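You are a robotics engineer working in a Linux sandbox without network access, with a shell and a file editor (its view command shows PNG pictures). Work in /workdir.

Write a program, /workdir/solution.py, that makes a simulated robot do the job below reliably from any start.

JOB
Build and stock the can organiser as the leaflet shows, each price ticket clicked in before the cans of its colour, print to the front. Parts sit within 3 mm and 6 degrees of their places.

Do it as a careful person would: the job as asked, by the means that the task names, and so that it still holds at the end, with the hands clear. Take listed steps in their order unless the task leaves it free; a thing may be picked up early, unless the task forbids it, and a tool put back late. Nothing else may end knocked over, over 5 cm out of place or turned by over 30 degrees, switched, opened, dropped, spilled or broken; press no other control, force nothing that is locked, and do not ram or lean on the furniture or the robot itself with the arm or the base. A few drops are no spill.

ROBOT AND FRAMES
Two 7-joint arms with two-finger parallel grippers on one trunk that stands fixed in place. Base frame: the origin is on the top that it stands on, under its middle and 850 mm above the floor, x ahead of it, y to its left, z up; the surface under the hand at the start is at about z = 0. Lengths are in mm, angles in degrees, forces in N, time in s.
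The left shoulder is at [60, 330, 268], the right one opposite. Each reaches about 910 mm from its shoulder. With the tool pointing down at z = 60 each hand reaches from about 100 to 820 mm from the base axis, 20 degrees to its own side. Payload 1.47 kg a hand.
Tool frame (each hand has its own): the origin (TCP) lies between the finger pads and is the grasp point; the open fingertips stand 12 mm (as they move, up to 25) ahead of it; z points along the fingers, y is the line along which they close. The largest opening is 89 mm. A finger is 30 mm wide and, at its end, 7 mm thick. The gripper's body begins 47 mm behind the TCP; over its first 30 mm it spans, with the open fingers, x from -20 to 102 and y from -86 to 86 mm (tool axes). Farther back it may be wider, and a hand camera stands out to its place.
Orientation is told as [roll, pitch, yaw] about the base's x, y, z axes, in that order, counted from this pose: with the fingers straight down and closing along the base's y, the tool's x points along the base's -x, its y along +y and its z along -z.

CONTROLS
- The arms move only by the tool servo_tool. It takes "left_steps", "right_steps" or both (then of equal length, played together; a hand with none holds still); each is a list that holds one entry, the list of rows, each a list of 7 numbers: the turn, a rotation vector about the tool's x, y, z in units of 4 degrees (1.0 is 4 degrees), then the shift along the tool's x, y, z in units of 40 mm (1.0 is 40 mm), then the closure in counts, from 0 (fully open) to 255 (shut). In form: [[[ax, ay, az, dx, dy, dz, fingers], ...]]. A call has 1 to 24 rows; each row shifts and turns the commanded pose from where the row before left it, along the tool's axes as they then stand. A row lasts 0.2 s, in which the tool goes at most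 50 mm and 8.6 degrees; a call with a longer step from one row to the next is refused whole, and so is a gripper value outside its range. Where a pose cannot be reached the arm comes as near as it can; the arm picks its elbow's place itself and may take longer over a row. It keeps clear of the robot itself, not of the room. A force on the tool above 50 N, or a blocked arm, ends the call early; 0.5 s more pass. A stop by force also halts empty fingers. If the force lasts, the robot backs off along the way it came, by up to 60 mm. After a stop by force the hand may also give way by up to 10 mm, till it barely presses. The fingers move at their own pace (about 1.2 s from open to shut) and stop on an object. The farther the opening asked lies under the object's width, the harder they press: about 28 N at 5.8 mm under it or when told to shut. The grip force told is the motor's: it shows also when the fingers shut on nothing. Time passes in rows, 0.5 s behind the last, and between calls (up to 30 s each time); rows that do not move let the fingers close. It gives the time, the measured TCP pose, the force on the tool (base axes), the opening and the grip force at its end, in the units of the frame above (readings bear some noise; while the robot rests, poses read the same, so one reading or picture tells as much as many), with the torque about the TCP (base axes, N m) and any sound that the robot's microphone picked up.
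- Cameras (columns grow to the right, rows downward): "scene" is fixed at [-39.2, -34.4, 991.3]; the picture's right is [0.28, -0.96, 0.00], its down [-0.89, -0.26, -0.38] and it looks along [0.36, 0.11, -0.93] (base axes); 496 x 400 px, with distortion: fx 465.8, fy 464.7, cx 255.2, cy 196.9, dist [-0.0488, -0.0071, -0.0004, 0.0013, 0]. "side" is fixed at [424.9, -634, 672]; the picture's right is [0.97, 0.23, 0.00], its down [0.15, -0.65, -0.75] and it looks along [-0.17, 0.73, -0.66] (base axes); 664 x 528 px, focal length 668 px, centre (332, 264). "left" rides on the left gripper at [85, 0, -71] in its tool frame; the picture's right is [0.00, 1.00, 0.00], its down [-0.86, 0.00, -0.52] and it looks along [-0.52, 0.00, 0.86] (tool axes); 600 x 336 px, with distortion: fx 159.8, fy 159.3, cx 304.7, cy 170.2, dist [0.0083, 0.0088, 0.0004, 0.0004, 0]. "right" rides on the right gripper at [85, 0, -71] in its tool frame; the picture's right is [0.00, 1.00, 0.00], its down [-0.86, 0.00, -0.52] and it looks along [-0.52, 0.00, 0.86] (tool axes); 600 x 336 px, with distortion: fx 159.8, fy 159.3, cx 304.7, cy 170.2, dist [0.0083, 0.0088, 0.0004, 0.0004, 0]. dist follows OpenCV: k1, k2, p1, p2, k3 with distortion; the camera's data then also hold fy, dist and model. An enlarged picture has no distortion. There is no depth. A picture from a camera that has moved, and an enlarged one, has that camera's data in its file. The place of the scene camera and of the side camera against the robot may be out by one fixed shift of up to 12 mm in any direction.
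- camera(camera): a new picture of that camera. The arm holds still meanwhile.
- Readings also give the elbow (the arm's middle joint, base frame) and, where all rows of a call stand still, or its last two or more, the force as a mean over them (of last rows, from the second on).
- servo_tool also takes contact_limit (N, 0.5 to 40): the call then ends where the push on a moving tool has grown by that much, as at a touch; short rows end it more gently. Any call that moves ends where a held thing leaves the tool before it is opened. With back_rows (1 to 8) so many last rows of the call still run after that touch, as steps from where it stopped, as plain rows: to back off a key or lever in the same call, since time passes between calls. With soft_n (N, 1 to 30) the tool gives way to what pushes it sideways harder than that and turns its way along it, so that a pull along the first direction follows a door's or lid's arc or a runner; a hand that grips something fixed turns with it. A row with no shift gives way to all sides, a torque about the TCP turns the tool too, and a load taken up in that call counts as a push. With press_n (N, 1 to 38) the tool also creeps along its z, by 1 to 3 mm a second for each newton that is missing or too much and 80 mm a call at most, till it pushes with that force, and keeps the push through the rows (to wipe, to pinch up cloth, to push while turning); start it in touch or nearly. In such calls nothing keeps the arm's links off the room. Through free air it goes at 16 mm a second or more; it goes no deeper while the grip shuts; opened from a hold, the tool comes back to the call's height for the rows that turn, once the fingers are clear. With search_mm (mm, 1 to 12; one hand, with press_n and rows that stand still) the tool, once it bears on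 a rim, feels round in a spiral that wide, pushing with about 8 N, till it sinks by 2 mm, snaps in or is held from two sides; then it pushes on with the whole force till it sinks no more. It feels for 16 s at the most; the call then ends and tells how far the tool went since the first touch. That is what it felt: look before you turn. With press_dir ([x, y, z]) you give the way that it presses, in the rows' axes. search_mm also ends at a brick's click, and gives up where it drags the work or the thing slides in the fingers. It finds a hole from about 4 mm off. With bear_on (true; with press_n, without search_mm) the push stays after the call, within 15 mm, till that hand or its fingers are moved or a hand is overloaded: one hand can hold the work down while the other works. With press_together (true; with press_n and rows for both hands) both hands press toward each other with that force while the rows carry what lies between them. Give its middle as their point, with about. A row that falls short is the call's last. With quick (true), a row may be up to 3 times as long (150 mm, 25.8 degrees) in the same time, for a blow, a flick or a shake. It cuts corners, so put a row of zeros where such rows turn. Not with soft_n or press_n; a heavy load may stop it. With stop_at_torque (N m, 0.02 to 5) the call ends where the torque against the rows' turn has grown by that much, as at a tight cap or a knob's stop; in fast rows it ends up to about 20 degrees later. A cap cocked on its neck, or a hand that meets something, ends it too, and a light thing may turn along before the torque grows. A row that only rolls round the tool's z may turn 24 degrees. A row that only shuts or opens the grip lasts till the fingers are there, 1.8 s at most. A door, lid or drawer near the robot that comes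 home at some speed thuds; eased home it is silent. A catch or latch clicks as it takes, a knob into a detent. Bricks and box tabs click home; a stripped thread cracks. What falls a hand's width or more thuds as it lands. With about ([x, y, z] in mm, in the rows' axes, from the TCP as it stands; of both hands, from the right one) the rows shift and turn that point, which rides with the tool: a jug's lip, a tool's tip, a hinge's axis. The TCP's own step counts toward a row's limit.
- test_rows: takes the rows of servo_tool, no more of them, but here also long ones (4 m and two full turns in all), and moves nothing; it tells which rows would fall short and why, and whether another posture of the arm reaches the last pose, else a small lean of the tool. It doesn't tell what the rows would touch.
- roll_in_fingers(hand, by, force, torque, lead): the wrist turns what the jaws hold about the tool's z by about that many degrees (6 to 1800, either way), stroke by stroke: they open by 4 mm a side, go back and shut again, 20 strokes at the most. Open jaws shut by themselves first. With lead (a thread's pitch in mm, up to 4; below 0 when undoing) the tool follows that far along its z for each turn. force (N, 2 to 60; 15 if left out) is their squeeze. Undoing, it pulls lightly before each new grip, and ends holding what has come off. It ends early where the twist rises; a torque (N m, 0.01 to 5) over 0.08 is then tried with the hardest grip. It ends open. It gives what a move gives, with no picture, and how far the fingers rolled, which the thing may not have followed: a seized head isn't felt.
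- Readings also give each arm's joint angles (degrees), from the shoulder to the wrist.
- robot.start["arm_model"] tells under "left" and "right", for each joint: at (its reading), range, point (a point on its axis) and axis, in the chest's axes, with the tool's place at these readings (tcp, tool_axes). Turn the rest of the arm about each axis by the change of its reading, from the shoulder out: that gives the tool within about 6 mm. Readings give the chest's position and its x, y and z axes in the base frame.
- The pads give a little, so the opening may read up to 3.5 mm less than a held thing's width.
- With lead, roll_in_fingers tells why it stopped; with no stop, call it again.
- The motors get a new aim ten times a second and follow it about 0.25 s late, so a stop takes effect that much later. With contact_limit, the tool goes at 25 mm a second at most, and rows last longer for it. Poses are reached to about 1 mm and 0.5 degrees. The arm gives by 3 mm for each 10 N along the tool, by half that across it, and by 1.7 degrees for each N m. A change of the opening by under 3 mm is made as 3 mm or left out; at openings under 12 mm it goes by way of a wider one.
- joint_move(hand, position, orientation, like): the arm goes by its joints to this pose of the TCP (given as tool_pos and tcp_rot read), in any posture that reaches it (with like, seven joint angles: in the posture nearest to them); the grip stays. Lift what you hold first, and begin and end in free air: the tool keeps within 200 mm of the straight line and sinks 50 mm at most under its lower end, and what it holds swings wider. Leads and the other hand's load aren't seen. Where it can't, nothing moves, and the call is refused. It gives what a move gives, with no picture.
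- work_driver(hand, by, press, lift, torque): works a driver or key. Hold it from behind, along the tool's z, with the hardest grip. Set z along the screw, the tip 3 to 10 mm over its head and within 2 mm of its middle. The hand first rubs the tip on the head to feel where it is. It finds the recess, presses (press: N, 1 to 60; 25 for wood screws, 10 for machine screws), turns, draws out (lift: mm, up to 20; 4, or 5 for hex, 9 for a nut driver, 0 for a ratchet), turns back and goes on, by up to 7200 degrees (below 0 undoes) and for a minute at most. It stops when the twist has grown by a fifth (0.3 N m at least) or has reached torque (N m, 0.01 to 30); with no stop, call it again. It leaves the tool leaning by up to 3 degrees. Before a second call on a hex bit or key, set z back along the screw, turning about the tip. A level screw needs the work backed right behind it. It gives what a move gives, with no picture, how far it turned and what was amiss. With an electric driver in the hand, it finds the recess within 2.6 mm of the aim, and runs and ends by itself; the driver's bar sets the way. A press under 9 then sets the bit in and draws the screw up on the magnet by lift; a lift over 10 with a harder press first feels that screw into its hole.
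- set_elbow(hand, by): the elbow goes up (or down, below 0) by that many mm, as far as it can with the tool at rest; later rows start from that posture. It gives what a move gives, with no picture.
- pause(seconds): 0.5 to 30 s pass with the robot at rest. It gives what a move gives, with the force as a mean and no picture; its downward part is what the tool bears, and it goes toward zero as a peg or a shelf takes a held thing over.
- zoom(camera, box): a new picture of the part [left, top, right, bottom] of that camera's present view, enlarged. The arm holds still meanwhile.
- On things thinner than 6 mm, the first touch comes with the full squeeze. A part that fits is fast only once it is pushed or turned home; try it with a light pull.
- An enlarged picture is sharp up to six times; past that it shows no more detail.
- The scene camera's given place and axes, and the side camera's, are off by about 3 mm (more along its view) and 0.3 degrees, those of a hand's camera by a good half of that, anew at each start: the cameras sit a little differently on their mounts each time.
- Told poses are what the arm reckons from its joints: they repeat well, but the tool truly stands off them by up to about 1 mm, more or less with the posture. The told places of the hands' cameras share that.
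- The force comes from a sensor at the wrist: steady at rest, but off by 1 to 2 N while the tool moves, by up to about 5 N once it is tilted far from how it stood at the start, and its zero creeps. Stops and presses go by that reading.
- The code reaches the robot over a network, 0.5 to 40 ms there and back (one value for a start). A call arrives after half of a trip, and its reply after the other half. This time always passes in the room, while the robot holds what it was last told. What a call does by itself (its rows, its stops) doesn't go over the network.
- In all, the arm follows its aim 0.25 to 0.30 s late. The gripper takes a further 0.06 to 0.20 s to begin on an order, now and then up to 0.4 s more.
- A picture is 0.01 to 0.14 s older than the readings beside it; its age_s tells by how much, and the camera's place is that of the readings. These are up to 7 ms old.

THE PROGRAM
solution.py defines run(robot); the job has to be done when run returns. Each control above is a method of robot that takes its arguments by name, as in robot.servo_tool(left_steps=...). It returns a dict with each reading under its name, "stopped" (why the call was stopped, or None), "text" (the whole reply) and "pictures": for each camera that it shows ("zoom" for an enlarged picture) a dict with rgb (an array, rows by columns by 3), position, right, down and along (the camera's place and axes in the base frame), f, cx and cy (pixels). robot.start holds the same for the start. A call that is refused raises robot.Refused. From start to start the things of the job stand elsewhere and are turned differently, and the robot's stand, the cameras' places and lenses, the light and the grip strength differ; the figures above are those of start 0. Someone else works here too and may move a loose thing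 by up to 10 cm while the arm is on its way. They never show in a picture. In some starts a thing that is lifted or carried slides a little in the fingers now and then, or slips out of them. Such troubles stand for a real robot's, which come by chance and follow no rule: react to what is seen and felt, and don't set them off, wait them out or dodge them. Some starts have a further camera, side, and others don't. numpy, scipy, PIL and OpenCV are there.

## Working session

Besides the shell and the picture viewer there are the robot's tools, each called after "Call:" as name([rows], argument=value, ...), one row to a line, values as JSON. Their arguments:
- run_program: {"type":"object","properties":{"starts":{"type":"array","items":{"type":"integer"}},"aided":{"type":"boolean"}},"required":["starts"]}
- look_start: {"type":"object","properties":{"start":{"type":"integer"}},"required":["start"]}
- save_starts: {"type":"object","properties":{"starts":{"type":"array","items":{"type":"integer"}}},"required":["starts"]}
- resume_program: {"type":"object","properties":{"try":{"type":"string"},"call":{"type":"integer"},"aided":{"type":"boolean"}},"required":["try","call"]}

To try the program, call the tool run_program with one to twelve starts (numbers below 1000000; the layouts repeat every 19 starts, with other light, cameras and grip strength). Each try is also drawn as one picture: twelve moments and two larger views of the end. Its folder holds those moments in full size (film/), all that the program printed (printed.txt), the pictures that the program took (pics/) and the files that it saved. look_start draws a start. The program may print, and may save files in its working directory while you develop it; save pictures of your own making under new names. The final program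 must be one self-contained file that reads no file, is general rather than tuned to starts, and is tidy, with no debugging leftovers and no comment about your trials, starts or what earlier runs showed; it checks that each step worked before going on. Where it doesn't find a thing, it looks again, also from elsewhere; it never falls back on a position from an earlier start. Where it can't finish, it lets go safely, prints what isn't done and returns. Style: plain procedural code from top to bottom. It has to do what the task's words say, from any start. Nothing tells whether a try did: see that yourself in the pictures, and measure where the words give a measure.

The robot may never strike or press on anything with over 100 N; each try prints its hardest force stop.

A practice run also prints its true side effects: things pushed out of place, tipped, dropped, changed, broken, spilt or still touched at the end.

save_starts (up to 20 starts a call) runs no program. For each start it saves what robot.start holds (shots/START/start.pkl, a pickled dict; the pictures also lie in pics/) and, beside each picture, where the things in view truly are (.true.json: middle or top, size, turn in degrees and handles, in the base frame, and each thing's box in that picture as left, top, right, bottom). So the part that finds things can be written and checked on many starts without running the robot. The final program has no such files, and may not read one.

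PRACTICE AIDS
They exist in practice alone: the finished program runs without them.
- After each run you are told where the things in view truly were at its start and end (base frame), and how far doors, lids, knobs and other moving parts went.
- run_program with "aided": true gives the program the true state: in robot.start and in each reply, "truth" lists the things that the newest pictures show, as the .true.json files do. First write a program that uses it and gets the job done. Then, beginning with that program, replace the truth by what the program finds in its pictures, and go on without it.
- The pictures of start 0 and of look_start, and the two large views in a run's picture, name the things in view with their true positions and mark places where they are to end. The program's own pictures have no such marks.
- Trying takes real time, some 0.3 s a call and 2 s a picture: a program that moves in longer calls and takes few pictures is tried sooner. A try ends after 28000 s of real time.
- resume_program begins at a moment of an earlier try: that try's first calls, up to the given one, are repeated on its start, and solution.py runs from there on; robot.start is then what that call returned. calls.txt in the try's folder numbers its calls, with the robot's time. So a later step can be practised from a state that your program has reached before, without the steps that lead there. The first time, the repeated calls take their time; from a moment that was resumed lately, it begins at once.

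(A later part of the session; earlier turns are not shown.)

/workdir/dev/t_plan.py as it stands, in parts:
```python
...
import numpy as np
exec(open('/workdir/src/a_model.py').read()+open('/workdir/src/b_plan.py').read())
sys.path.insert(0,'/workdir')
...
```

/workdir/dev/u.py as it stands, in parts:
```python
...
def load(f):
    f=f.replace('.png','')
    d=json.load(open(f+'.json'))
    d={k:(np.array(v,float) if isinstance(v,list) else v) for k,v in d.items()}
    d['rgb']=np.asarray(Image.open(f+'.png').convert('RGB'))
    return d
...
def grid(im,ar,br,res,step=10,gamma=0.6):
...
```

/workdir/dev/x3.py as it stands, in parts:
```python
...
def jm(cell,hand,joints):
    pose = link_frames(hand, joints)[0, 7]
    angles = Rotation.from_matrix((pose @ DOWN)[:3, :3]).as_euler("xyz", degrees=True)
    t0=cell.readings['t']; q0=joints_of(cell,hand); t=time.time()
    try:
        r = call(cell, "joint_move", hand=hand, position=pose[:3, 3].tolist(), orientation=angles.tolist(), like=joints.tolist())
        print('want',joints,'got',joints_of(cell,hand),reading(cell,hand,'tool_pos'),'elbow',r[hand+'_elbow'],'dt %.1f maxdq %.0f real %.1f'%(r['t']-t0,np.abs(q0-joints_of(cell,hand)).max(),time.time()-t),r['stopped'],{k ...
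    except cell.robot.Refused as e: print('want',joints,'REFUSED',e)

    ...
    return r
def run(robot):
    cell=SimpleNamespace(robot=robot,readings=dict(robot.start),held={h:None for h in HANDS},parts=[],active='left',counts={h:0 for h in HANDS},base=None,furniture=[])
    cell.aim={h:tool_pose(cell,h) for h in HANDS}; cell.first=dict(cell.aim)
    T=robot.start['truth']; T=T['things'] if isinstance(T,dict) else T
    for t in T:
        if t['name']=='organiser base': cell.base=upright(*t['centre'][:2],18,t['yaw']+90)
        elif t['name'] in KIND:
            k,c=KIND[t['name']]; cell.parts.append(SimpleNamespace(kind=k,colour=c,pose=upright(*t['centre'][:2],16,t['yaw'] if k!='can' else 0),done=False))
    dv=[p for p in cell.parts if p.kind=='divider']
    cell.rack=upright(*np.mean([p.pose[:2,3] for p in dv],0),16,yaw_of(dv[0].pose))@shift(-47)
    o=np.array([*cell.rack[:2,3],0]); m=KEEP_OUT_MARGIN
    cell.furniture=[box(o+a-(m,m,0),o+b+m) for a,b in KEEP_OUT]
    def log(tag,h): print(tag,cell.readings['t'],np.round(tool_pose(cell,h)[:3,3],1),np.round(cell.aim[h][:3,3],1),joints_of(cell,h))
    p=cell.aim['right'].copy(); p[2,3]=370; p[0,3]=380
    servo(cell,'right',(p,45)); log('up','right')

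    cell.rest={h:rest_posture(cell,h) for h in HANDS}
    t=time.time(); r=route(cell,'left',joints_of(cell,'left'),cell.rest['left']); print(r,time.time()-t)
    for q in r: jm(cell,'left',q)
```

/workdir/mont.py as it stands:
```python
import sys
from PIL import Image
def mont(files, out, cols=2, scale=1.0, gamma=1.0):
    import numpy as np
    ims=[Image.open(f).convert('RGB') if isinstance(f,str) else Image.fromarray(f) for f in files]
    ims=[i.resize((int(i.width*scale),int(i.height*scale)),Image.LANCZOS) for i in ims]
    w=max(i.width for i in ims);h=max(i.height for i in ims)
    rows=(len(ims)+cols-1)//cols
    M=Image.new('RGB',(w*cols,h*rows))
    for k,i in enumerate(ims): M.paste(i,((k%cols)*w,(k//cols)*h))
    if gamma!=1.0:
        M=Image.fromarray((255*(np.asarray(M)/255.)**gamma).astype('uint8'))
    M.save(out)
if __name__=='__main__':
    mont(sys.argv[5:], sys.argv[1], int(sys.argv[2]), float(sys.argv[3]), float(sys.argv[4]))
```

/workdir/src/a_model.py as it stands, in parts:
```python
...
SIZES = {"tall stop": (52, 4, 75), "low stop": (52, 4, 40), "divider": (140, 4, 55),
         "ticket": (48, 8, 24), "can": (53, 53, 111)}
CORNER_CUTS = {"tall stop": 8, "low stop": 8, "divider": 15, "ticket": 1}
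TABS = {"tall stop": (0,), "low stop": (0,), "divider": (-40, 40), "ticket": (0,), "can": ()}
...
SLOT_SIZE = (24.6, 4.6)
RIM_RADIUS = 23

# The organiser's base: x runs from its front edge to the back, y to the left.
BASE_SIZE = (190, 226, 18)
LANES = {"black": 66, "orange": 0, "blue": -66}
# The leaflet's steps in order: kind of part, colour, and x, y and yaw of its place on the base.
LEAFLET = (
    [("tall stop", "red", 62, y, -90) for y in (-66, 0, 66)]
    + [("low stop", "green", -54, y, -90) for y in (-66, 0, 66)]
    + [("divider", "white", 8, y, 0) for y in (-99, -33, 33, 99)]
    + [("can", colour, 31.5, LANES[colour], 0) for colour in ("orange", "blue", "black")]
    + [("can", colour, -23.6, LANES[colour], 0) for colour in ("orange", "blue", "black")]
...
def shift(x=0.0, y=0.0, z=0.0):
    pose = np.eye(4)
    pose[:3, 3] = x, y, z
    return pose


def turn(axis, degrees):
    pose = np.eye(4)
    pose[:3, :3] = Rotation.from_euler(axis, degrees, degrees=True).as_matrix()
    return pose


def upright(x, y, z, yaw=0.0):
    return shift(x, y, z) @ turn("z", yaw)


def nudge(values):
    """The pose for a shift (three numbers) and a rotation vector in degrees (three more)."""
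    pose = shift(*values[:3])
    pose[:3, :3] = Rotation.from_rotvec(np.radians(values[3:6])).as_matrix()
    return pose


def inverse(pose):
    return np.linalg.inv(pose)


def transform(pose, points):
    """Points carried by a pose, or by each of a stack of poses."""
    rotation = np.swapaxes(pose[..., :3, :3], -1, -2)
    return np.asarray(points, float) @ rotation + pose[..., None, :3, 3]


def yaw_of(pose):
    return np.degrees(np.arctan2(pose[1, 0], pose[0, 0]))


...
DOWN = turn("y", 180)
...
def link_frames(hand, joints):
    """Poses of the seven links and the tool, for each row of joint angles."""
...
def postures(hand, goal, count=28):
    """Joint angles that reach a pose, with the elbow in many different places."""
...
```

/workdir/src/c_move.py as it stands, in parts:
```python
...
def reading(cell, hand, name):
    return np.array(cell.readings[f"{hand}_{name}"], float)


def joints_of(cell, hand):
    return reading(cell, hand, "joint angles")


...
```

View /workdir/v/a.png

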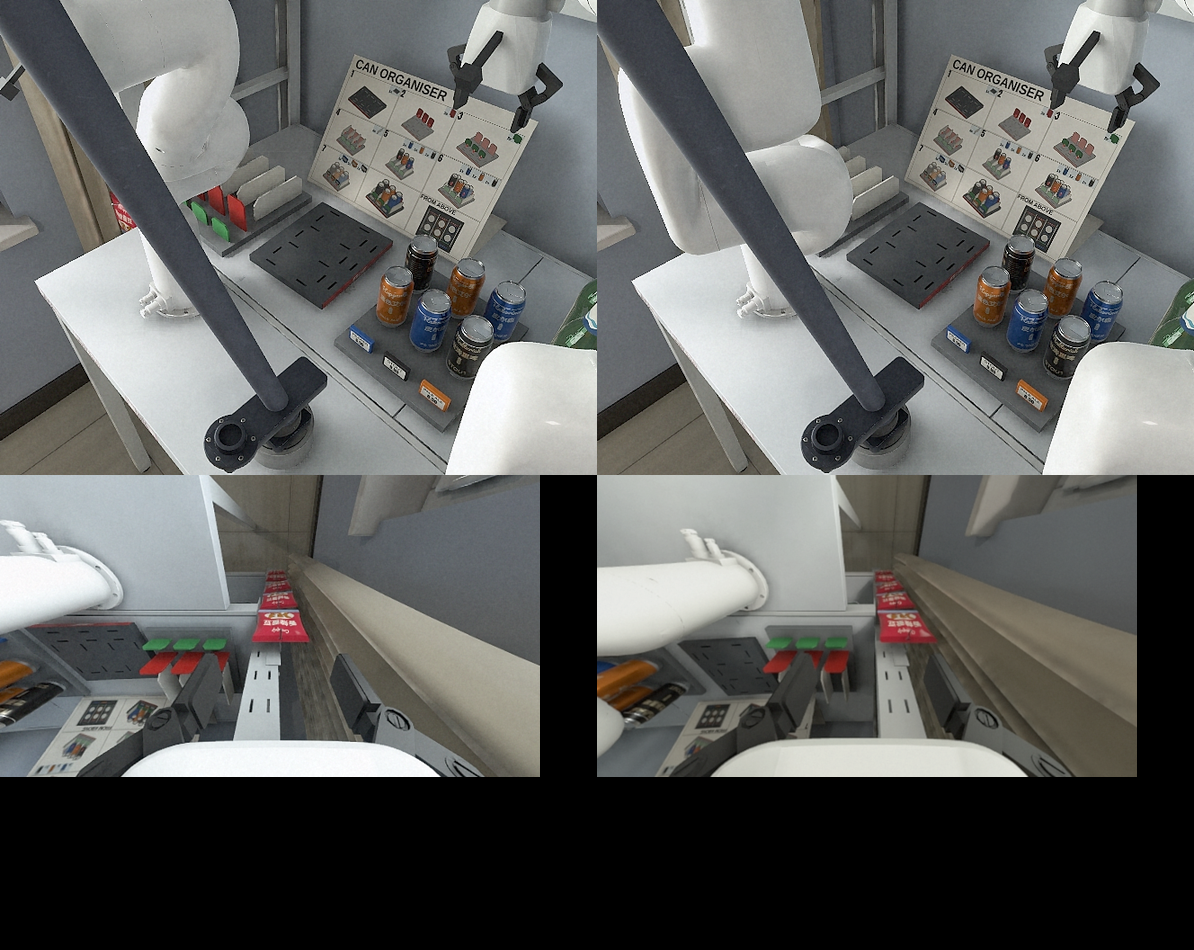

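```bash
cd /workdir; python3 - <<'EOF'
x2=open('dev/x2.py').read(); x2=x2[:x2.index('def run')]
x2=x2.replace("print('want',joints,'got',joints_of(cell,hand),reading(cell,hand,'tool_pos'),'elbow',r[hand+'_elbow'],","J=np.linspace(q0,joints,60); P=link_frames(hand,J)[:,7,:3,3]; print(joints,'len %.0f dev %.0f'%(np.linalg.norm(np.diff(P,axis=0),axis=1).sum(),cdist(P,np.linspace(P[0],P[-1],200)).min(1).max()),")
s=x2+'''
def run(robot):
    cell=SimpleNamespace(robot=robot,readings=dict(robot.start))
    A=np.array([-87.1,-14.3,-1.6,127.,-0.2,67.1,91.4]); B=np.array([-73.,-55.3,2.7,90.4,-1.7,106.6,102.8])
    e=np.eye(7)
    def pair(a,b,n=2):
        print('--'); jm(cell,'right',a)
        for i in range(n): jm(cell,'right',b); jm(cell,'right',a)
    pair(A+100*e[0],B+100*e[0])
    pair(A+100*e[0],(A+B)/2+100*e[0],1)
    pair(A+80*e[0]-15*e[1],A+130*e[0]-15*e[1],1)
    pair(A+60*e[0]-15*e[1],A+140*e[0]-15*e[1],2)
    pair(A,B)
'''
open('dev/x3.py','w').write(s)
EOF
cat src/a_model.py src/b_plan.py src/c_move.py dev/x3.py > solution.py
```

```text
(no output)
```

Call:
run_program(starts=[4])

```text
start 4: the program ran to its end; ended at 70 s after 21 calls; force stops 1, the hardest at 82 N; side effects: none; picture: runs/012_start4/film.png
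truly, at the start (base frame, mm): organiser base middle [259.0, 265.0, 9.0], turned -88.0 degrees; lane divider middle [355.0, 591.0, 39.0], turned 0.0 degrees; lane divider middle [355.0, 535.0, 39.0], turned 0.0 degrees; lane divider middle [355.0, 479.0, 39.0], turned 0.0 degrees; lane divider middle [355.0, 423.0, 39.0], turned 0.0 degrees; low stop middle [205.0, 579.0, 31.0], turned -90.0 degrees; low stop middle [205.0, 507.0, 31.0], turned -90.0 degrees; low stop middle [205.0, 435.0, 31.0], turned -90.0 degrees; tall stop middle [250.0, 579.0, 49.0], turned -90.0 degrees; tall stop middle [250.0, 507.0, 49.0], turned -90.0 degrees; tall stop middle [250.0, 435.0, 49.0], turned -90.0 degrees; stout can middle [280.0, -79.0, 72.0], turned 0.0 degrees; stout can middle [364.0, 76.0, 72.0], turned -8.0 degrees; pale ale can middle [280.0, 65.0, 72.0], turned 25.0 degrees; pale ale can middle [380.0, -7.0, 72.0], turned 0.0 degrees; pilsner can middle [280.0, -7.0, 72.0], turned 50.0 degrees
truly, at the end (base frame, mm): organiser base middle [259.0, 265.0, 9.0], turned -88.0 degrees; lane divider middle [355.0, 591.0, 39.0], turned 0.0 degrees; lane divider middle [355.0, 535.0, 39.0], turned 0.0 degrees; lane divider middle [355.0, 479.0, 39.0], turned 0.0 degrees; lane divider middle [355.0, 423.0, 39.0], turned 0.0 degrees; low stop middle [205.0, 579.0, 31.0], turned -90.0 degrees; low stop middle [205.0, 507.0, 31.0], turned -90.0 degrees; low stop middle [205.0, 435.0, 31.0], turned -90.0 degrees; tall stop middle [250.0, 579.0, 49.0], turned -90.0 degrees; tall stop middle [250.0, 507.0, 49.0], turned -90.0 degrees; tall stop middle [250.0, 435.0, 49.0], turned -90.0 degrees; stout can middle [280.0, -79.0, 72.0], turned 0.0 degrees; stout can middle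 [364.0, 76.0, 72.0], turned -8.0 degrees; pale ale can middle [280.0, 65.0, 72.0], turned 25.0 degrees; pale ale can middle [380.0, -7.0, 72.0], turned 0.0 degrees; pilsner can middle [280.0, -7.0, 72.0], turned 50.0 degrees
--
[ 12.9 -14.3  -1.6 127.   -0.2  67.1  91.4] len 264 dev 22 dt 5.3 maxdq 230 real 7.0 None {}
[ 27.  -55.3   2.7  90.4  -1.7 106.6 102.8] len 526 dev 86 dt 3.0 maxdq 116 real 4.7 None {}
[ 12.9 -14.3  -1.6 127.   -0.2  67.1  91.4] len 637 dev 162 dt 3.2 maxdq 114 real 4.8 None {}
[ 27.  -55.3   2.7  90.4  -1.7 106.6 102.8] len 525 dev 85 dt 3.0 maxdq 114 real 5.2 None {}
[ 12.9 -14.3  -1.6 127.   -0.2  67.1  91.4] len 639 dev 162 dt 3.1 maxdq 115 real 5.5 None {}
--
[ 12.9 -14.3  -1.6 127.   -0.2  67.1  91.4] len 1 dev 0 dt 0.8 maxdq 0 real 1.2 None {}
[ 20.  -34.8   0.6 108.7  -0.9  86.8  97.1] len 262 dev 22 dt 2.0 maxdq 20 real 2.4 None {}
[ 12.9 -14.3  -1.6 127.   -0.2  67.1  91.4] len 262 dev 22 dt 2.0 maxdq 20 real 3.3 None {}
--
[ -7.1 -29.3  -1.6 127.   -0.2  67.1  91.4] len 174 dev 9 dt 1.2 maxdq 23 real 1.8 None {}
[ 42.9 -29.3  -1.6 127.   -0.2  67.1  91.4] len 342 dev 37 dt 2.6 maxdq 48 real 2.9 None {}
[ -7.1 -29.3  -1.6 127.   -0.2  67.1  91.4] len 340 dev 36 dt 2.5 maxdq 48 real 3.3 None {}
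--
[-27.1 -29.3  -1.6 127.   -0.2  67.1  91.4] len 137 dev 6 dt 1.2 maxdq 20 real 1.6 None {}
[ 52.9 -29.3  -1.6 127.   -0.2  67.1  91.4] len 544 dev 91 dt 3.1 maxdq 77 real 4.3 None {}
[-27.1 -29.3  -1.6 127.   -0.2  67.1  91.4] len 544 dev 91 dt 3.1 maxdq 77 real 5.2 None {}
[ 52.9 -29.3  -1.6 127.   -0.2  67.1  91.4] len 544 dev 91 dt 3.1 maxdq 77 real 4.4 None {}
[-27.1 -29.3  -1.6 127.   -0.2  67.1  91.4] len 545 dev 91 dt 3.1 maxdq 77 real 3.8 None {}
--
[-87.1 -14.3  -1.6 127.   -0.2  67.1  91.4] len 431 dev 57 dt 1.8 maxdq 46 real 2.9 stopped (right hand): the force on the tool passed its limit at 82 N (the readings are from after the stop); the commanded pose is now the measured one {'stops so far': '1, the hardest at 82 N', 'stopped (right hand)': 'the force on the tool passed its limit at 82 N (the readings are from after the stop); the commanded pose is now the measured one'}
[-73.  -55.3   2.7  90.4  -1.7 106.6 102.8] len 490 dev 74 dt 7.2 maxdq 169 real 9.1 None {'stops so far': '1, the hardest at 82 N'}
[-87.1 -14.3  -1.6 127.   -0.2  67.1  91.4] len 1735 dev 534 dt 6.1 maxdq 170 real 10.1 None {'stops so far': '1, the hardest at 82 N'}
[-73.  -55.3   2.7  90.4  -1.7 106.6 102.8] len 525 dev 85 dt 6.6 maxdq 170 real 7.2 None {'stops so far': '1, the hardest at 82 N'}
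[-87.1 -14.3  -1.6 127.   -0.2  67.1  91.4] len 1735 dev 535 dt 5.5 maxdq 171 real 9.6 None {'stops so far': '1, the hardest at 82 N'}
```

```bash
cd /workdir; python3 - <<'EOF'
x2=open('dev/x2.py').read(); x2=x2[:x2.index('def run')]
x2=x2.replace("print('want',joints,'got',joints_of(cell,hand),reading(cell,hand,'tool_pos'),'elbow',r[hand+'_elbow'],","print(np.round(joints).astype(int),'err',np.round(joints_of(cell,hand)-joints).astype(int),")
s=x2+'''
def run(robot):
    cell=SimpleNamespace(robot=robot,readings=dict(robot.start))
    A=np.array([12.9,-14.3,-1.6,127.,-0.2,67.1,91.4]); B=np.array([27.,-55.3,2.7,90.4,-1.7,106.6,102.8])
    for q in (A,B,A,A+.8*(B-A),B,A,A+.65*(B-A),A): jm(cell,'right',q)
    print('swivels')
    Q=postures('right',upright(400,-200,300,150)@DOWN); Q=Q[np.argsort(Q[:,2])]
    for i in (len(Q)//2,3,len(Q)-4,len(Q)//2+3,len(Q)//2-4): jm(cell,'right',Q[i])
    print('random')
    rng=np.random.default_rng(1)
    for i in range(14):
        Q=postures('right',upright(rng.uniform(250,420),rng.uniform(-300,0),rng.uniform(300,400),rng.uniform(100,260))@turn('y',rng.choice([0,15,-15,30,-30]))@DOWN)
        Q=Q[(np.abs(Q[:,2])<60)&(np.abs(Q[:,4])<60)&(Q[:,0]>-10)&(Q[:,0]<100)]
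        jm(cell,'right',Q[rng.integers(len(Q))])
'''
open('dev/x3.py','w').write(s)
EOF
cat src/a_model.py src/b_plan.py src/c_move.py dev/x3.py > solution.py
```

```text
(no output)
```

Call:
run_program(starts=[4])

```text
start 4: the program ran to its end; ended at 64 s after 27 calls; force stops 0; side effects: none; picture: runs/013_start4/film.png
truly, at the start (base frame, mm): organiser base middle [259.0, 265.0, 9.0], turned -88.0 degrees; lane divider middle [355.0, 591.0, 39.0], turned 0.0 degrees; lane divider middle [355.0, 535.0, 39.0], turned 0.0 degrees; lane divider middle [355.0, 479.0, 39.0], turned 0.0 degrees; lane divider middle [355.0, 423.0, 39.0], turned 0.0 degrees; low stop middle [205.0, 579.0, 31.0], turned -90.0 degrees; low stop middle [205.0, 507.0, 31.0], turned -90.0 degrees; low stop middle [205.0, 435.0, 31.0], turned -90.0 degrees; tall stop middle [250.0, 579.0, 49.0], turned -90.0 degrees; tall stop middle [250.0, 507.0, 49.0], turned -90.0 degrees; tall stop middle [250.0, 435.0, 49.0], turned -90.0 degrees; stout can middle [280.0, -79.0, 72.0], turned 0.0 degrees; stout can middle [364.0, 76.0, 72.0], turned -8.0 degrees; pale ale can middle [280.0, 65.0, 72.0], turned 25.0 degrees; pale ale can middle [380.0, -7.0, 72.0], turned 0.0 degrees; pilsner can middle [280.0, -7.0, 72.0], turned 50.0 degrees
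truly, at the end (base frame, mm): organiser base middle [259.0, 265.0, 9.0], turned -88.0 degrees; lane divider middle [355.0, 591.0, 39.0], turned 0.0 degrees; lane divider middle [355.0, 535.0, 39.0], turned 0.0 degrees; lane divider middle [355.0, 479.0, 39.0], turned 0.0 degrees; lane divider middle [355.0, 423.0, 39.0], turned 0.0 degrees; low stop middle [205.0, 579.0, 31.0], turned -90.0 degrees; low stop middle [205.0, 507.0, 31.0], turned -90.0 degrees; low stop middle [205.0, 435.0, 31.0], turned -90.0 degrees; tall stop middle [250.0, 579.0, 49.0], turned -90.0 degrees; tall stop middle [250.0, 507.0, 49.0], turned -90.0 degrees; tall stop middle [250.0, 435.0, 49.0], turned -90.0 degrees; stout can middle [280.0, -79.0, 72.0], turned 0.0 degrees; stout can middle [364.0, 76.0, 72.0], turned -8.0 degrees; pale ale can middle [280.0, 65.0, 72.0], turned 25.0 degrees; pale ale can middle [380.0, -7.0, 72.0], turned 0.0 degrees; pilsner can middle [280.0, -7.0, 72.0], turned 50.0 degrees
[ 13 -14  -2 127   0  67  91] err [0 0 1 0 0 0 0] dt 5.3 maxdq 230 real 5.5 None {}
[ 27 -55   3  90  -2 107 103] err [101  10   6  -8 -55  37  59] dt 3.0 maxdq 116 real 4.2 None {}
[ 13 -14  -2 127   0  67  91] err [ 1  0 -1  0  0  0  0] dt 3.2 maxdq 115 real 5.3 None {}
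[ 24 -47   2  98  -1  99 101] err [-1  0  0  0  1  0 -1] dt 1.4 maxdq 33 real 1.6 None {}
[ 27 -55   3  90  -2 107 103] err [-2  0  0  0  1  0 -1] dt 1.7 maxdq 8 real 1.9 None {}
[ 13 -14  -2 127   0  67  91] err [ 2  0 -1  0  0  0  0] dt 2.4 maxdq 41 real 2.4 None {}
[ 22 -41   1 103  -1  93  99] err [-2  0  1  0  1  0 -1] dt 2.1 maxdq 26 real 2.3 None {}
[ 13 -14  -2 127   0  67  91] err [ 1  0 -1  0  0  0  0] dt 2.1 maxdq 27 real 2.6 None {}
swivels
[ 19 -22   2 127   1  75  50] err [0 0 0 0 0 0 0] dt 1.7 maxdq 41 real 1.8 None {}
[ 87 -39 -49 125 -29  84  78] err [-5  3  2  0  3 -2 -3] dt 2.0 maxdq 63 real 2.3 None {}
[-35 -33  43 126  23  80  30] err [ 2  1 -1  0 -2  0  1] dt 3.0 maxdq 114 real 3.1 None {}
[-17 -27  31 127  14  77  38] err [ 1  0 -1  0  0  0  0] dt 1.1 maxdq 16 real 1.4 None {}
[ 48 -25 -23 127  -9  76  60] err [-3  1  2  0  1  0 -1] dt 1.9 maxdq 61 real 2.7 None {}
random
[  4 -28  34 128  26  65 -44] err [ 2  0 -2  0 -1 -1  1] dt 2.8 maxdq 102 real 3.9 None {}
[ -2 -25  39 117  16  84  24] err [ 1  0 -1  0 -1  0  1] dt 2.1 maxdq 68 real 3.6 None {}
[ 35 -21  -3 120  -1  80 -14] err [-1  0  1  0  1  0  0] dt 1.6 maxdq 40 real 1.7 None {}
[ 16 -33  -9 127   8  93  57] err [-2  0  1  0  1  0  0] dt 2.2 maxdq 70 real 2.9 None {}
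[ 72 -63 -44 137 -21  71 -36] err [ 1 -1  0  0 -1  0  0] dt 2.5 maxdq 91 real 3.6 None {}
[ 85 -27 -34 121 -29  87 112] err [-6  2  4  0  2 -1 -2] dt 3.6 maxdq 145 real 4.6 None {}
[ 36 -52 -17 137  -8  79 -21] err [0 0 0 0 0 0 0] dt 3.4 maxdq 130 real 4.6 None {}
[ -4 -38   9 134   3  69  10] err [0 0 0 0 0 0 0] dt 1.5 maxdq 39 real 1.9 None {}
[ 78 -14 -22 110 -20  85  97] err [-4  1  3  0  1  0 -1] dt 2.5 maxdq 86 real 4.3 None {}
[ 87 -42 -42 119 -12  90 108] err [-5  3  2  0  3 -1 -4] dt 1.3 maxdq 25 real 1.4 None {}
[  1 -31  31 131  23  64 -26] err [ 2  1 -1  0 -1  0  1] dt 3.3 maxdq 129 real 3.5 None {}
[ 17 -41  24 126  21  78 -25] err [1 0 0 0 0 0 0] dt 1.9 maxdq 15 real 2.7 None {}
[ 76 -48 -36 121 -23 114  11] err [-4  2  2  0  1 -1 -3] dt 2.7 maxdq 58 real 2.9 None {}
[ 97 -33 -48 111 -21 122   6] err [-5  3  2  0  1 -1 -3] dt 1.2 maxdq 21 real 1.2 None {}
```

```bash
cd /workdir; ls runs/009_start18/pics | grep zoom.png | tr '\n' ' '; python3 mont.py v/a.png 3 0.72 0.8 $(ls runs/009_start18/pics/*zoom.png | head -12)
```

```text
002_zoom.png 003_zoom.png 004_zoom.png 007_zoom.png 009_zoom.png 011_zoom.png 014_zoom.png 017_zoom.png 019_zoom.png 020_zoom.png 023_zoom.png 024_zoom.png 027_zoom.png 030_zoom.png 032_zoom.png 
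```

View /workdir/v/a.png

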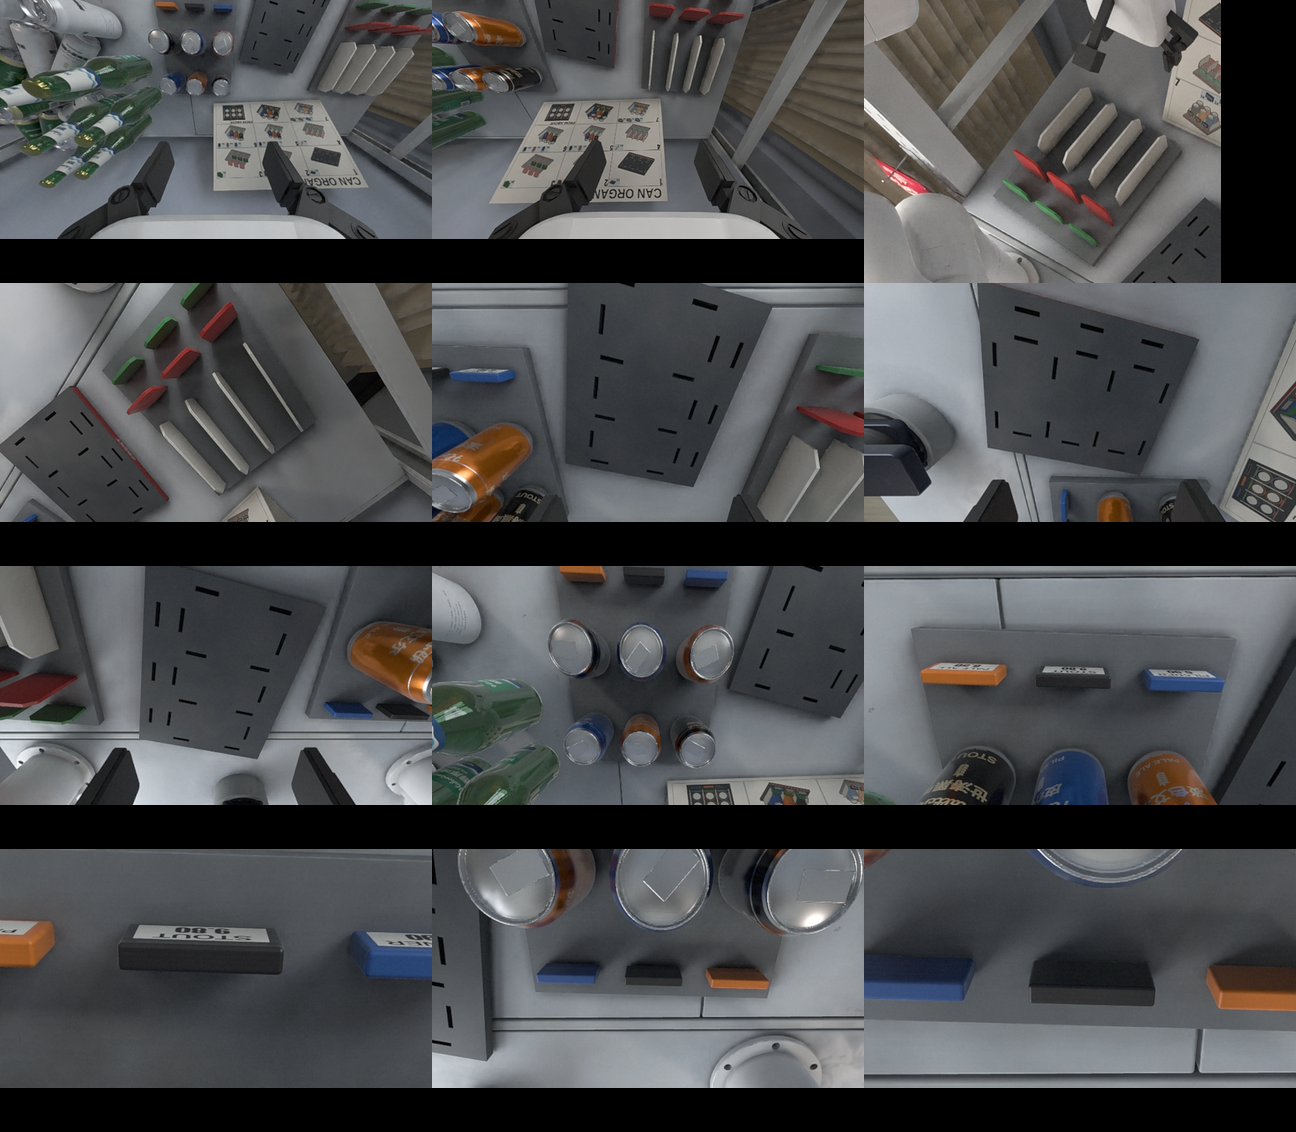

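```bash
cd /workdir; cat runs/009_start18/pics/020_zoom.json; echo; cat runs/009_start18/pics/019_zoom.json; echo; cat > src/d_see.py <<'EOF'


# ---------------------------------------------------------------------------------------------
# Seeing

def camera_pose(picture):
    pose = shift(*picture["position"])
    pose[:3, :3] = np.transpose([picture["right"], picture["down"], picture["along"]])
    return pose


def as_view(picture, correction):
    """A picture with its colour cast and exposure evened out, and the camera that took it."""
    image = picture["rgb"].astype(np.float32)
    pixels = image.reshape(-1, 3)[::7] + 1
    cast = np.median(pixels / pixels.mean(1, keepdims=True), 0)
    image = image / cast
    return SimpleNamespace(image=(image / np.median(pixels.mean(1))).astype(np.float32),
                           pose=camera_pose(picture) @ correction, f=picture["f"],
                           centre=np.array([picture["cx"], picture["cy"]]), covers=[])


def project(view, points):
    seen = transform(inverse(view.pose), points)
    return seen[..., :2] / np.maximum(seen[..., 2:], 1e-3) * view.f + view.centre


def sample(image, pixels):
    """The image's values at these places (rows by columns by 2), NaN outside of it."""
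    pixels = np.clip(pixels, -99, 9999).astype(np.float32)
    return cv2.remap(image, pixels[..., 0], pixels[..., 1], cv2.INTER_LINEAR,
                     borderMode=cv2.BORDER_CONSTANT, borderValue=(np.nan,) * 3)


def hidden(view, points):
    """Which points have something known between them and the camera."""
    covered = np.zeros(len(points), bool)
    for to_block, half, rounding in view.covers:
        size = half + (0.85 * rounding, 0.85 * rounding, 0)
        start = transform(to_block, points)
        way = transform(to_block, [view.pose[:3, 3]]) - start + 1e-9
        a, b = (-size - start) / way, (size - start) / way
        enter, leave = np.minimum(a, b).max(1), np.maximum(a, b).min(1)
        covered |= (np.maximum(enter, 0.01) < leave) & (enter < 1)
    return covered


def edge_points(corners, colour, spacing):
    """Points along a closed outline: each row holds the place, the direction, and the colour inside."""
    rows = []
    for a, b in zip(corners, np.roll(corners, -1, 0)):
        length = np.linalg.norm(b - a)
        count = int(max(length / spacing, 3))
        for share in (np.arange(count) + 1) / (count + 1):
            rows.append([*(a + share * (b - a)), *((b - a) / length), *TINTS[colour]])
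    return np.array(rows)


def silhouette(view, pose, corners, colour, spacing):
    """Edge points round a convex body as this view shows it, in the body's frame."""
    pixels = project(view, transform(pose, corners)).astype(np.float32)
    hull = cv2.convexHull(pixels, clockwise=False, returnPoints=False)[:, 0]
    return edge_points(corners[hull], colour, spacing)


def rectangle(width, depth, z=0.0):
    """Corners in the order that the edge points of an outline seen from above need."""
    return np.array([(-1, -1, 0), (-1, 1, 0), (1, 1, 0), (1, -1, 0)]) * (width / 2, depth / 2, 0) + (0, 0, z)


def part_edges(view, pose, kind, colour):
    width, thickness, height = SIZES[kind]
    if kind == "can":
        angles = -np.radians(np.arange(0, 360, 7.5))
        across, along = np.c_[np.cos(angles), np.sin(angles)], np.c_[np.sin(angles), -np.cos(angles)]
        return np.c_[across * RIM_RADIUS, np.full(48, height), along, np.zeros(48),
                     np.tile(TINTS["white"], (48, 1))]
    cut = CORNER_CUTS[kind]
    corners = np.r_[rectangle(width, thickness), rectangle(width, thickness, height - cut),
                    rectangle(width - 2 * cut, thickness, height)]
    return silhouette(view, pose, corners, colour, 4)


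def base_edges(view, pose, slots):
    body = np.r_[rectangle(*BASE_SIZE[:2]), rectangle(*BASE_SIZE[:2], -BASE_SIZE[2])]
    rows = [edge_points(transform(slot, rectangle(*SLOT_SIZE)), "black", 5) for slot in slots]
    return np.concatenate([silhouette(view, pose, body, "black", 10)] + rows)


def measure_edges(view, pose, edges, reach):
    """Find each edge point in the picture, up to so many mm from where the pose puts it.

    Returns the points that are in view, their normals in the picture, where they were found
    along these normals, and how distinct they are.
    """
    points = transform(pose, edges[:, :3])
    pixels = project(view, points)
    along = project(view, transform(pose, edges[:, :3] + edges[:, 3:6])) - pixels
    along /= np.linalg.norm(along, axis=1, keepdims=True) + 1e-9
    normals = along[:, ::-1] * (1, -1)
    scale = view.f / np.linalg.norm(points - view.pose[:3, 3], axis=1).mean()
    span = max(reach * scale, 2.0)
    offsets = np.arange(-np.ceil(span) - 2, np.ceil(span) + 2.1, 0.5)
    lines = pixels[:, None] + offsets[:, None] * normals[:, None]
    colours = sum(sample(view.image, lines + side * along[:, None]) for side in (-1, 0, 1)) / 3
    profile = (colours * edges[:, None, 6:]).sum(2)
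    usable = np.isfinite(profile).all(1) & ~hidden(view, points)
    if not usable.any():
        return edges[:0, :3], normals[:0], offsets[:0], offsets[:0]
    profile, brightness = profile[usable], colours[usable].mean(2)
    fall = cv2.GaussianBlur(profile[:, :-4] - profile[:, 4:], (5, 1), 1)
    offsets, rows = offsets[2:-2], np.arange(len(fall))
    best = np.argmax((fall * (1 - 0.5 * (offsets / offsets[-1]) ** 2))[:, 1:-1], 1) + 1
    before, peak, after = fall[rows, best - 1], fall[rows, best], fall[rows, best + 1]
    fine = np.clip(0.5 * (before - after) / np.minimum(before - 2 * peak + after, -1e-6), -1, 1)
    found = (pixels * normals).sum(1)[usable] + offsets[best] + 0.5 * fine
    contrast = peak / (brightness[rows, best + 2] + 0.15)
    return edges[usable, :3], normals[usable], found, np.clip((contrast - 0.04) / 0.12, 0, 1)


def edge_errors(view, pose, measured):
    points, normals, found, _ = measured
    return (project(view, transform(pose, points)) * normals).sum(1) - found


def fit_pose(view, pose, edges_of, free=(0, 1, 5), reaches=(5, 2.5, 1.2)):
    """Shift and turn a pose until the edges lie on those in the picture.

    Returns the pose and the share of the edge points in view that agree with it.
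    """
    axes = np.eye(6)[list(free)]
    for reach in reaches:
        measured = measure_edges(view, pose, edges_of(pose), reach)
        if measured[3].sum() < 8:
            return pose, 0.0
        scale = view.f / np.linalg.norm(pose[:3, 3] - view.pose[:3, 3])

        def residuals(values):
            errors = edge_errors(view, pose @ nudge(values @ axes), measured) / scale
            return np.r_[errors * measured[3], 0.03 * values]

        values = least_squares(residuals, np.zeros(len(axes)), loss="cauchy", f_scale=reach / 5).x
        pose = pose @ nudge(values @ axes)
    close = np.abs(edge_errors(view, pose, measured)) < max(0.7 * scale, 0.8)
    return pose, np.mean(close & (measured[3] > 0.2))


def camera_correction(views, base, slots):
    """How a camera sits on its mount, from views of the base between which the hand has turned."""
    values = np.zeros(12)
    told = [view.pose for view in views]
    for reach in (6, 3, 1.2):
        pose = base @ nudge(values[6:])
        measured = [measure_edges(view, pose, base_edges(view, pose, slots), reach) for view in views]

        def residuals(trial):
            errors = [trial * (0.3, 0.3, 0.3, 3, 3, 3, 0, 0, 3, 3, 3, 0)]
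            for view, start, some in zip(views, told, measured):
                view.pose = start @ nudge(trial[:6])
                errors.append(edge_errors(view, base @ nudge(trial[6:]), some) * some[3])
            return np.concatenate(errors)

        values = least_squares(residuals, values, loss="soft_l1", f_scale=reach / 4).x
    return nudge(values[:6]), values, [np.median(np.abs(residuals(values)))]
EOF
python3 - <<'EOF'
s=open('/workdir/src/a_model.py').read()
s=s.replace('''RIM_RADIUS = 23
''','''RIM_RADIUS = 23
# Weights on red, green and blue that make a thing of each colour stand out from grey.
TINTS = {"red": (1, -0.5, -0.5), "green": (-0.7, 1, -0.3), "blue": (-0.8, 0, 0.8),
         "orange": (0.7, 0, -0.7), "white": (0.33, 0.33, 0.33), "black": (-0.33, -0.33, -0.33)}
''')
open('/workdir/src/a_model.py','w').write(s)
EOF
cat > dev/vz.py <<'EOF'
import sys,json,glob,pickle,time
import numpy as np
sys.path.insert(0,'/workdir')
exec(''.join(open(f'/workdir/src/{n}.py').read() for n in ('a_model','b_plan','c_move','d_see')))
from dev.u import load,SH
from mont import mont
np.set_printoptions(suppress=True,precision=2,linewidth=200)
def V(f,corr=np.eye(4)):
    p=load(f); v=as_view(p,corr); v.rgb=p['rgb']; return v
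def draw(view,items,zoom=1,gamma=.7):
    im=cv2.resize((255*(view.rgb/255.)**gamma).astype('u1'),None,fx=zoom,fy=zoom,interpolation=cv2.INTER_CUBIC)
    for pts,col in items:
        for u,v in project(view,pts):
            if abs(u)<5000 and abs(v)<5000: cv2.circle(im,(int(((u+.5)*zoom-.5)*16),int(((v+.5)*zoom-.5)*16)),12,col,-1,cv2.LINE_AA,4)
    return im
SLOTS=[upright(x,y,0,yaw)@shift(t) for k,c,x,y,yaw in LEAFLET for t in TABS[k]]
def orth(view,pose,xr,yr,res):
    A,B=np.meshgrid(np.arange(*xr,res),np.arange(*yr,res)[::-1])
    uv=project(view,transform(pose,np.stack([A,B,0*A],-1).reshape(-1,3))).reshape(*A.shape,2).astype('f4')
    return cv2.remap(view.rgb,uv[...,0],uv[...,1],cv2.INTER_CUBIC)
EOF
cat > /tmp/t2.py <<'EOF'
exec(open('/workdir/dev/vz.py').read())
for run,base in (('009_start18',upright(233,45,18,257)),('009_start0',upright(287,57,18,1)),('009_start4',upright(259,265,18,2))):
    fs=sorted(glob.glob(f'/workdir/runs/{run}/pics/*zoom.png'))
    for name,idx in (('right',(4,5,6)),('left',(12,13,14))):
        vs=[V(fs[i]) for i in idx]
        if run=='009_start4' and name=='right': vs=vs[1:]
        for v in vs:
            t=time.time(); p,q=fit_pose(v,base,lambda p:base_edges(v,p,SLOTS)); print('  raw',p[:2,3],round(yaw_of(p),2),round(q,2),round(time.time()-t,2))
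        for sub in ([0,1],[0,-1],range(len(vs))):
            vv=[SimpleNamespace(**vars(vs[i])) for i in sub]
            c,val,e=camera_correction(vv,base,SLOTS); print(run,name,list(sub),val,e)
        for v in vs:
            v.pose=v.pose@c; p,q=fit_pose(v,base,lambda p:base_edges(v,p,SLOTS)); print('  cal',p[:2,3],round(yaw_of(p),2),round(q,2))
        np.save(f'/tmp/cal_{run}_{name}.npy',c)
EOF
python3 /tmp/t2.py
```

```text
{"position": [152.6, -194.7, 250.1], "right": [0.0039, 1.0, -0.0032], "down": [0.8556, -0.0017, 0.5176], "along": [0.5176, -0.0047, -0.8556], "f": 946.9, "cx": 298.2, "cy": 469.5, "age_s": 0.103}
{"position": [152.5, -194.7, 250.2], "right": [0.0038, 1.0, -0.0034], "down": [0.8556, -0.0015, 0.5176], "along": [0.5176, -0.0049, -0.8556], "f": 432.0, "cx": 299.3, "cy": 305.2, "age_s": 0.106}
  raw [230.32  44.62] -102.84 0.8 0.05
  raw [231.24  46.59] -102.75 0.69 0.05
  raw [234.16  46.  ] -103.0 0.76 0.06
009_start18 right [0, 1] [ 0.48  0.59  2.55 -0.08 -0.02 -0.02  0.48 -0.98  0.01 -0.08 -0.16  0.2 ] [np.float64(0.12405386939915264)]
009_start18 right [0, -1] [ 0.55  1.2   2.78 -0.02  0.02  0.01  0.12 -0.66  0.   -0.11 -0.17  0.12] [np.float64(0.1224409085279774)]
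009_start18 right [0, 1, 2] [ 0.89  0.79  2.76 -0.08 -0.06  0.07  0.25 -0.66 -0.01 -0.11 -0.1   0.06] [np.float64(0.2171787427550953)]
  cal [232.15  45.03] -102.92 0.99
  cal [232.22  44.47] -102.86 0.96
  cal [232.41  45.04] -103.06 0.95
  raw [229.28  45.62] -103.07 1.0 0.04
  raw [232.84  47.18] -102.96 0.89 0.03
  raw [233.55  44.77] -103.01 0.93 0.04
009_start18 left [0, 1] [ 1.05  1.98  2.19  0.01  0.02 -0.    0.64 -0.89  0.   -0.08  0.14 -0.01] [np.float64(0.12029091075766019)]
009_start18 left [0, -1] [ 1.25  1.46  1.79  0.03 -0.01 -0.02  0.22 -1.48  0.   -0.11  0.11 -0.02] [np.float64(0.122893188204376)]
009_start18 left [0, 1, 2] [ 1.62  1.24  1.91 -0.04 -0.1  -0.07  0.2  -1.25  0.01 -0.13  0.07  0.  ] [np.float64(0.23387304842057688)]
  cal [231.57  44.98] -103.02 1.0
  cal [232.3   45.01] -102.94 0.95
  cal [231.4   45.32] -102.97 0.94
  raw [285.44  56.35] 0.49 0.88 0.04
  raw [285.88  58.3 ] 0.43 0.88 0.04
  raw [287.73  58.55] 0.44 0.86 0.04
009_start0 right [0, 1] [ 1.23  0.28  0.03 -0.2  -0.09 -0.06 -0.38  0.11 -0.   -0.14 -0.02 -0.54] [np.float64(0.22722992468240477)]
009_start0 right [0, -1] [ 0.96  0.06 -0.01 -0.23  0.03  0.01 -0.45  0.41 -0.   -0.01  0.   -0.53] [np.float64(0.24377332317388323)]
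009_start0 right [0, 1, 2] [ 0.88  0.6   0.08 -0.11  0.02  0.01 -0.39  0.34  0.   -0.01 -0.12 -0.55] [np.float64(0.2921166748262536)]
  cal [286.49  57.32] 0.47 0.89
  cal [286.86  57.17] 0.43 0.88
  cal [286.56  57.5 ] 0.46 0.87
  raw [287.06  58.67] 0.28 0.94 0.03
  raw [288.3   57.14] 0.23 0.86 0.04
  raw [286.67  55.96] 0.27 0.84 0.03
009_start0 left [0, 1] [-1.52  0.26 -0.14 -0.15  0.07  0.05 -0.22  0.21 -0.   -0.06 -0.27 -0.75] [np.float64(0.2552930078929698)]
009_start0 left [0, -1] [-1.4   0.48 -0.04 -0.08  0.06  0.05 -0.2   0.33 -0.   -0.03 -0.23 -0.74] [np.float64(0.25806811351422887)]
009_start0 left [0, 1, 2] [-1.35  0.39 -0.09 -0.11  0.04  0.04 -0.19  0.29 -0.   -0.02 -0.26 -0.75] [np.float64(0.26568078583193255)]
  cal [286.85  57.23] 0.26 0.94
  cal [286.87  57.19] 0.18 0.9
  cal [286.83  57.35] 0.26 0.85
  raw [257.9  264.01] 1.77 0.72 0.05
  raw [259.01 266.22] 1.76 0.64 0.05
009_start4 right [0, 1] [ 1.27 -0.5  -2.16 -0.12  0.06  0.02  0.11 -0.67 -0.01 -0.06 -0.1  -0.22] [np.float64(0.24015442843253254)]
009_start4 right [0, -1] [ 1.27 -0.5  -2.16 -0.12  0.06  0.02  0.11 -0.67 -0.01 -0.06 -0.1  -0.22] [np.float64(0.24015442843253254)]
009_start4 right [0, 1] [ 1.27 -0.5  -2.16 -0.12  0.06  0.02  0.11 -0.67 -0.01 -0.06 -0.1  -0.22] [np.float64(0.24015442843253254)]
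  cal [259.17 264.29] 1.77 0.9
  cal [259.14 264.29] 1.78 0.86
  raw [261.58 262.71] 1.8 0.95 0.04
  raw [259.57 260.74] 1.72 0.91 0.03
  raw [257.8  262.27] 1.76 0.89 0.03
009_start4 left [0, 1] [-1.4  -0.36 -0.24  0.19  0.    0.02  0.59 -2.25 -0.   -0.27 -0.07 -0.21] [np.float64(0.10110877155028675)]
009_start4 left [0, -1] [-1.82 -0.65 -0.4   0.09  0.06  0.05  0.59 -2.43 -0.   -0.34 -0.2  -0.22] [np.float64(0.10822297135403147)]
009_start4 left [0, 1, 2] [-1.96 -0.61 -0.26  0.11  0.1   0.07  0.57 -2.39 -0.   -0.33 -0.17 -0.22] [np.float64(0.1288997487829171)]
  cal [259.77 262.54] 1.78 0.95
  cal [259.5  262.59] 1.69 0.91
  cal [259.69 262.43] 1.71 0.89
```

```bash
cd /workdir; cat > /tmp/t3.py <<'EOF'
exec(open('/workdir/dev/vz.py').read())
for run in ('009_start18','009_start0','009_start4'):
    fs=sorted(glob.glob(f'/workdir/runs/{run}/pics/*zoom.png'))
    for i,j in ((8,9),(10,11)):
        a,b=V(fs[i]),V(fs[j])
        U,W=np.meshgrid(np.arange(600.),np.arange(b.rgb.shape[0]*1.))
        m=np.stack([(U-b.centre[0])/b.f*a.f+a.centre[0],(W-b.centre[1])/b.f*a.f+a.centre[1]],-1).astype('f4')
        A=cv2.remap(a.image.mean(2),m[...,0],m[...,1],cv2.INTER_CUBIC)[20:-20,20:-20]; B=cv2.GaussianBlur(b.image.mean(2),(0,0),1.5)[20:-20,20:-20]
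        _,w=cv2.findTransformECC(A,B,np.eye(2,3,dtype='f4'),cv2.MOTION_TRANSLATION)
        print(run,b.f/a.f,w[:,2],'if +0.5 convention: ',0.5*(b.f/a.f-1))
fs=sorted(glob.glob('/workdir/runs/009_start18/pics/*zoom.png'))
cl=np.load('/tmp/cal_009_start18_left.npy'); cr=np.load('/tmp/cal_009_start18_right.npy')
from dev.u import grid
def side(v,pose,xr,zr,res): 
    im=orth(v,pose@turn('x',90),xr,zr,res)[::-1]
    return grid(np.ascontiguousarray(im),xr,zr,res,10,0.7)[::1]
ims=[side(V(fs[6],cr),upright(245,248,16,-95)@shift(y=-2),(-40,40),(-10,90),0.25),
     side(V(fs[6],cr),upright(200,252,16,-95)@shift(y=-2),(-40,40),(-10,90),0.25),
     side(V(fs[4],cr),upright(348,227,16,-5)@shift(y=-2),(-90,-10),(-10,90),0.25)]
mont(ims,'v/a.png',3)
EOF
python3 /tmp/t3.py; python3 mont.py v/b.png 3 0.62 0.75 runs/003_start0/pics/01[79]_zoom.png runs/003_start0/pics/020_zoom.png runs/005_start0/pics/02[136]_zoom.png
```

```text
009_start18 2.191898148148148 [0.15 0.2 ] if +0.5 convention:  0.595949074074074
009_start18 2.191227663030866 [0.25 0.06] if +0.5 convention:  0.5956138315154329
009_start0 2.2087707021226963 [0.74 0.25] if +0.5 convention:  0.6043853510613482
009_start0 2.194476676723138 [0.07 0.02] if +0.5 convention:  0.5972383383615689
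009_start4 2.2087707021226963 [0.22 0.12] if +0.5 convention:  0.6043853510613482
009_start4 2.191227663030866 [ 0.54 -0.07] if +0.5 convention:  0.5956138315154329
```

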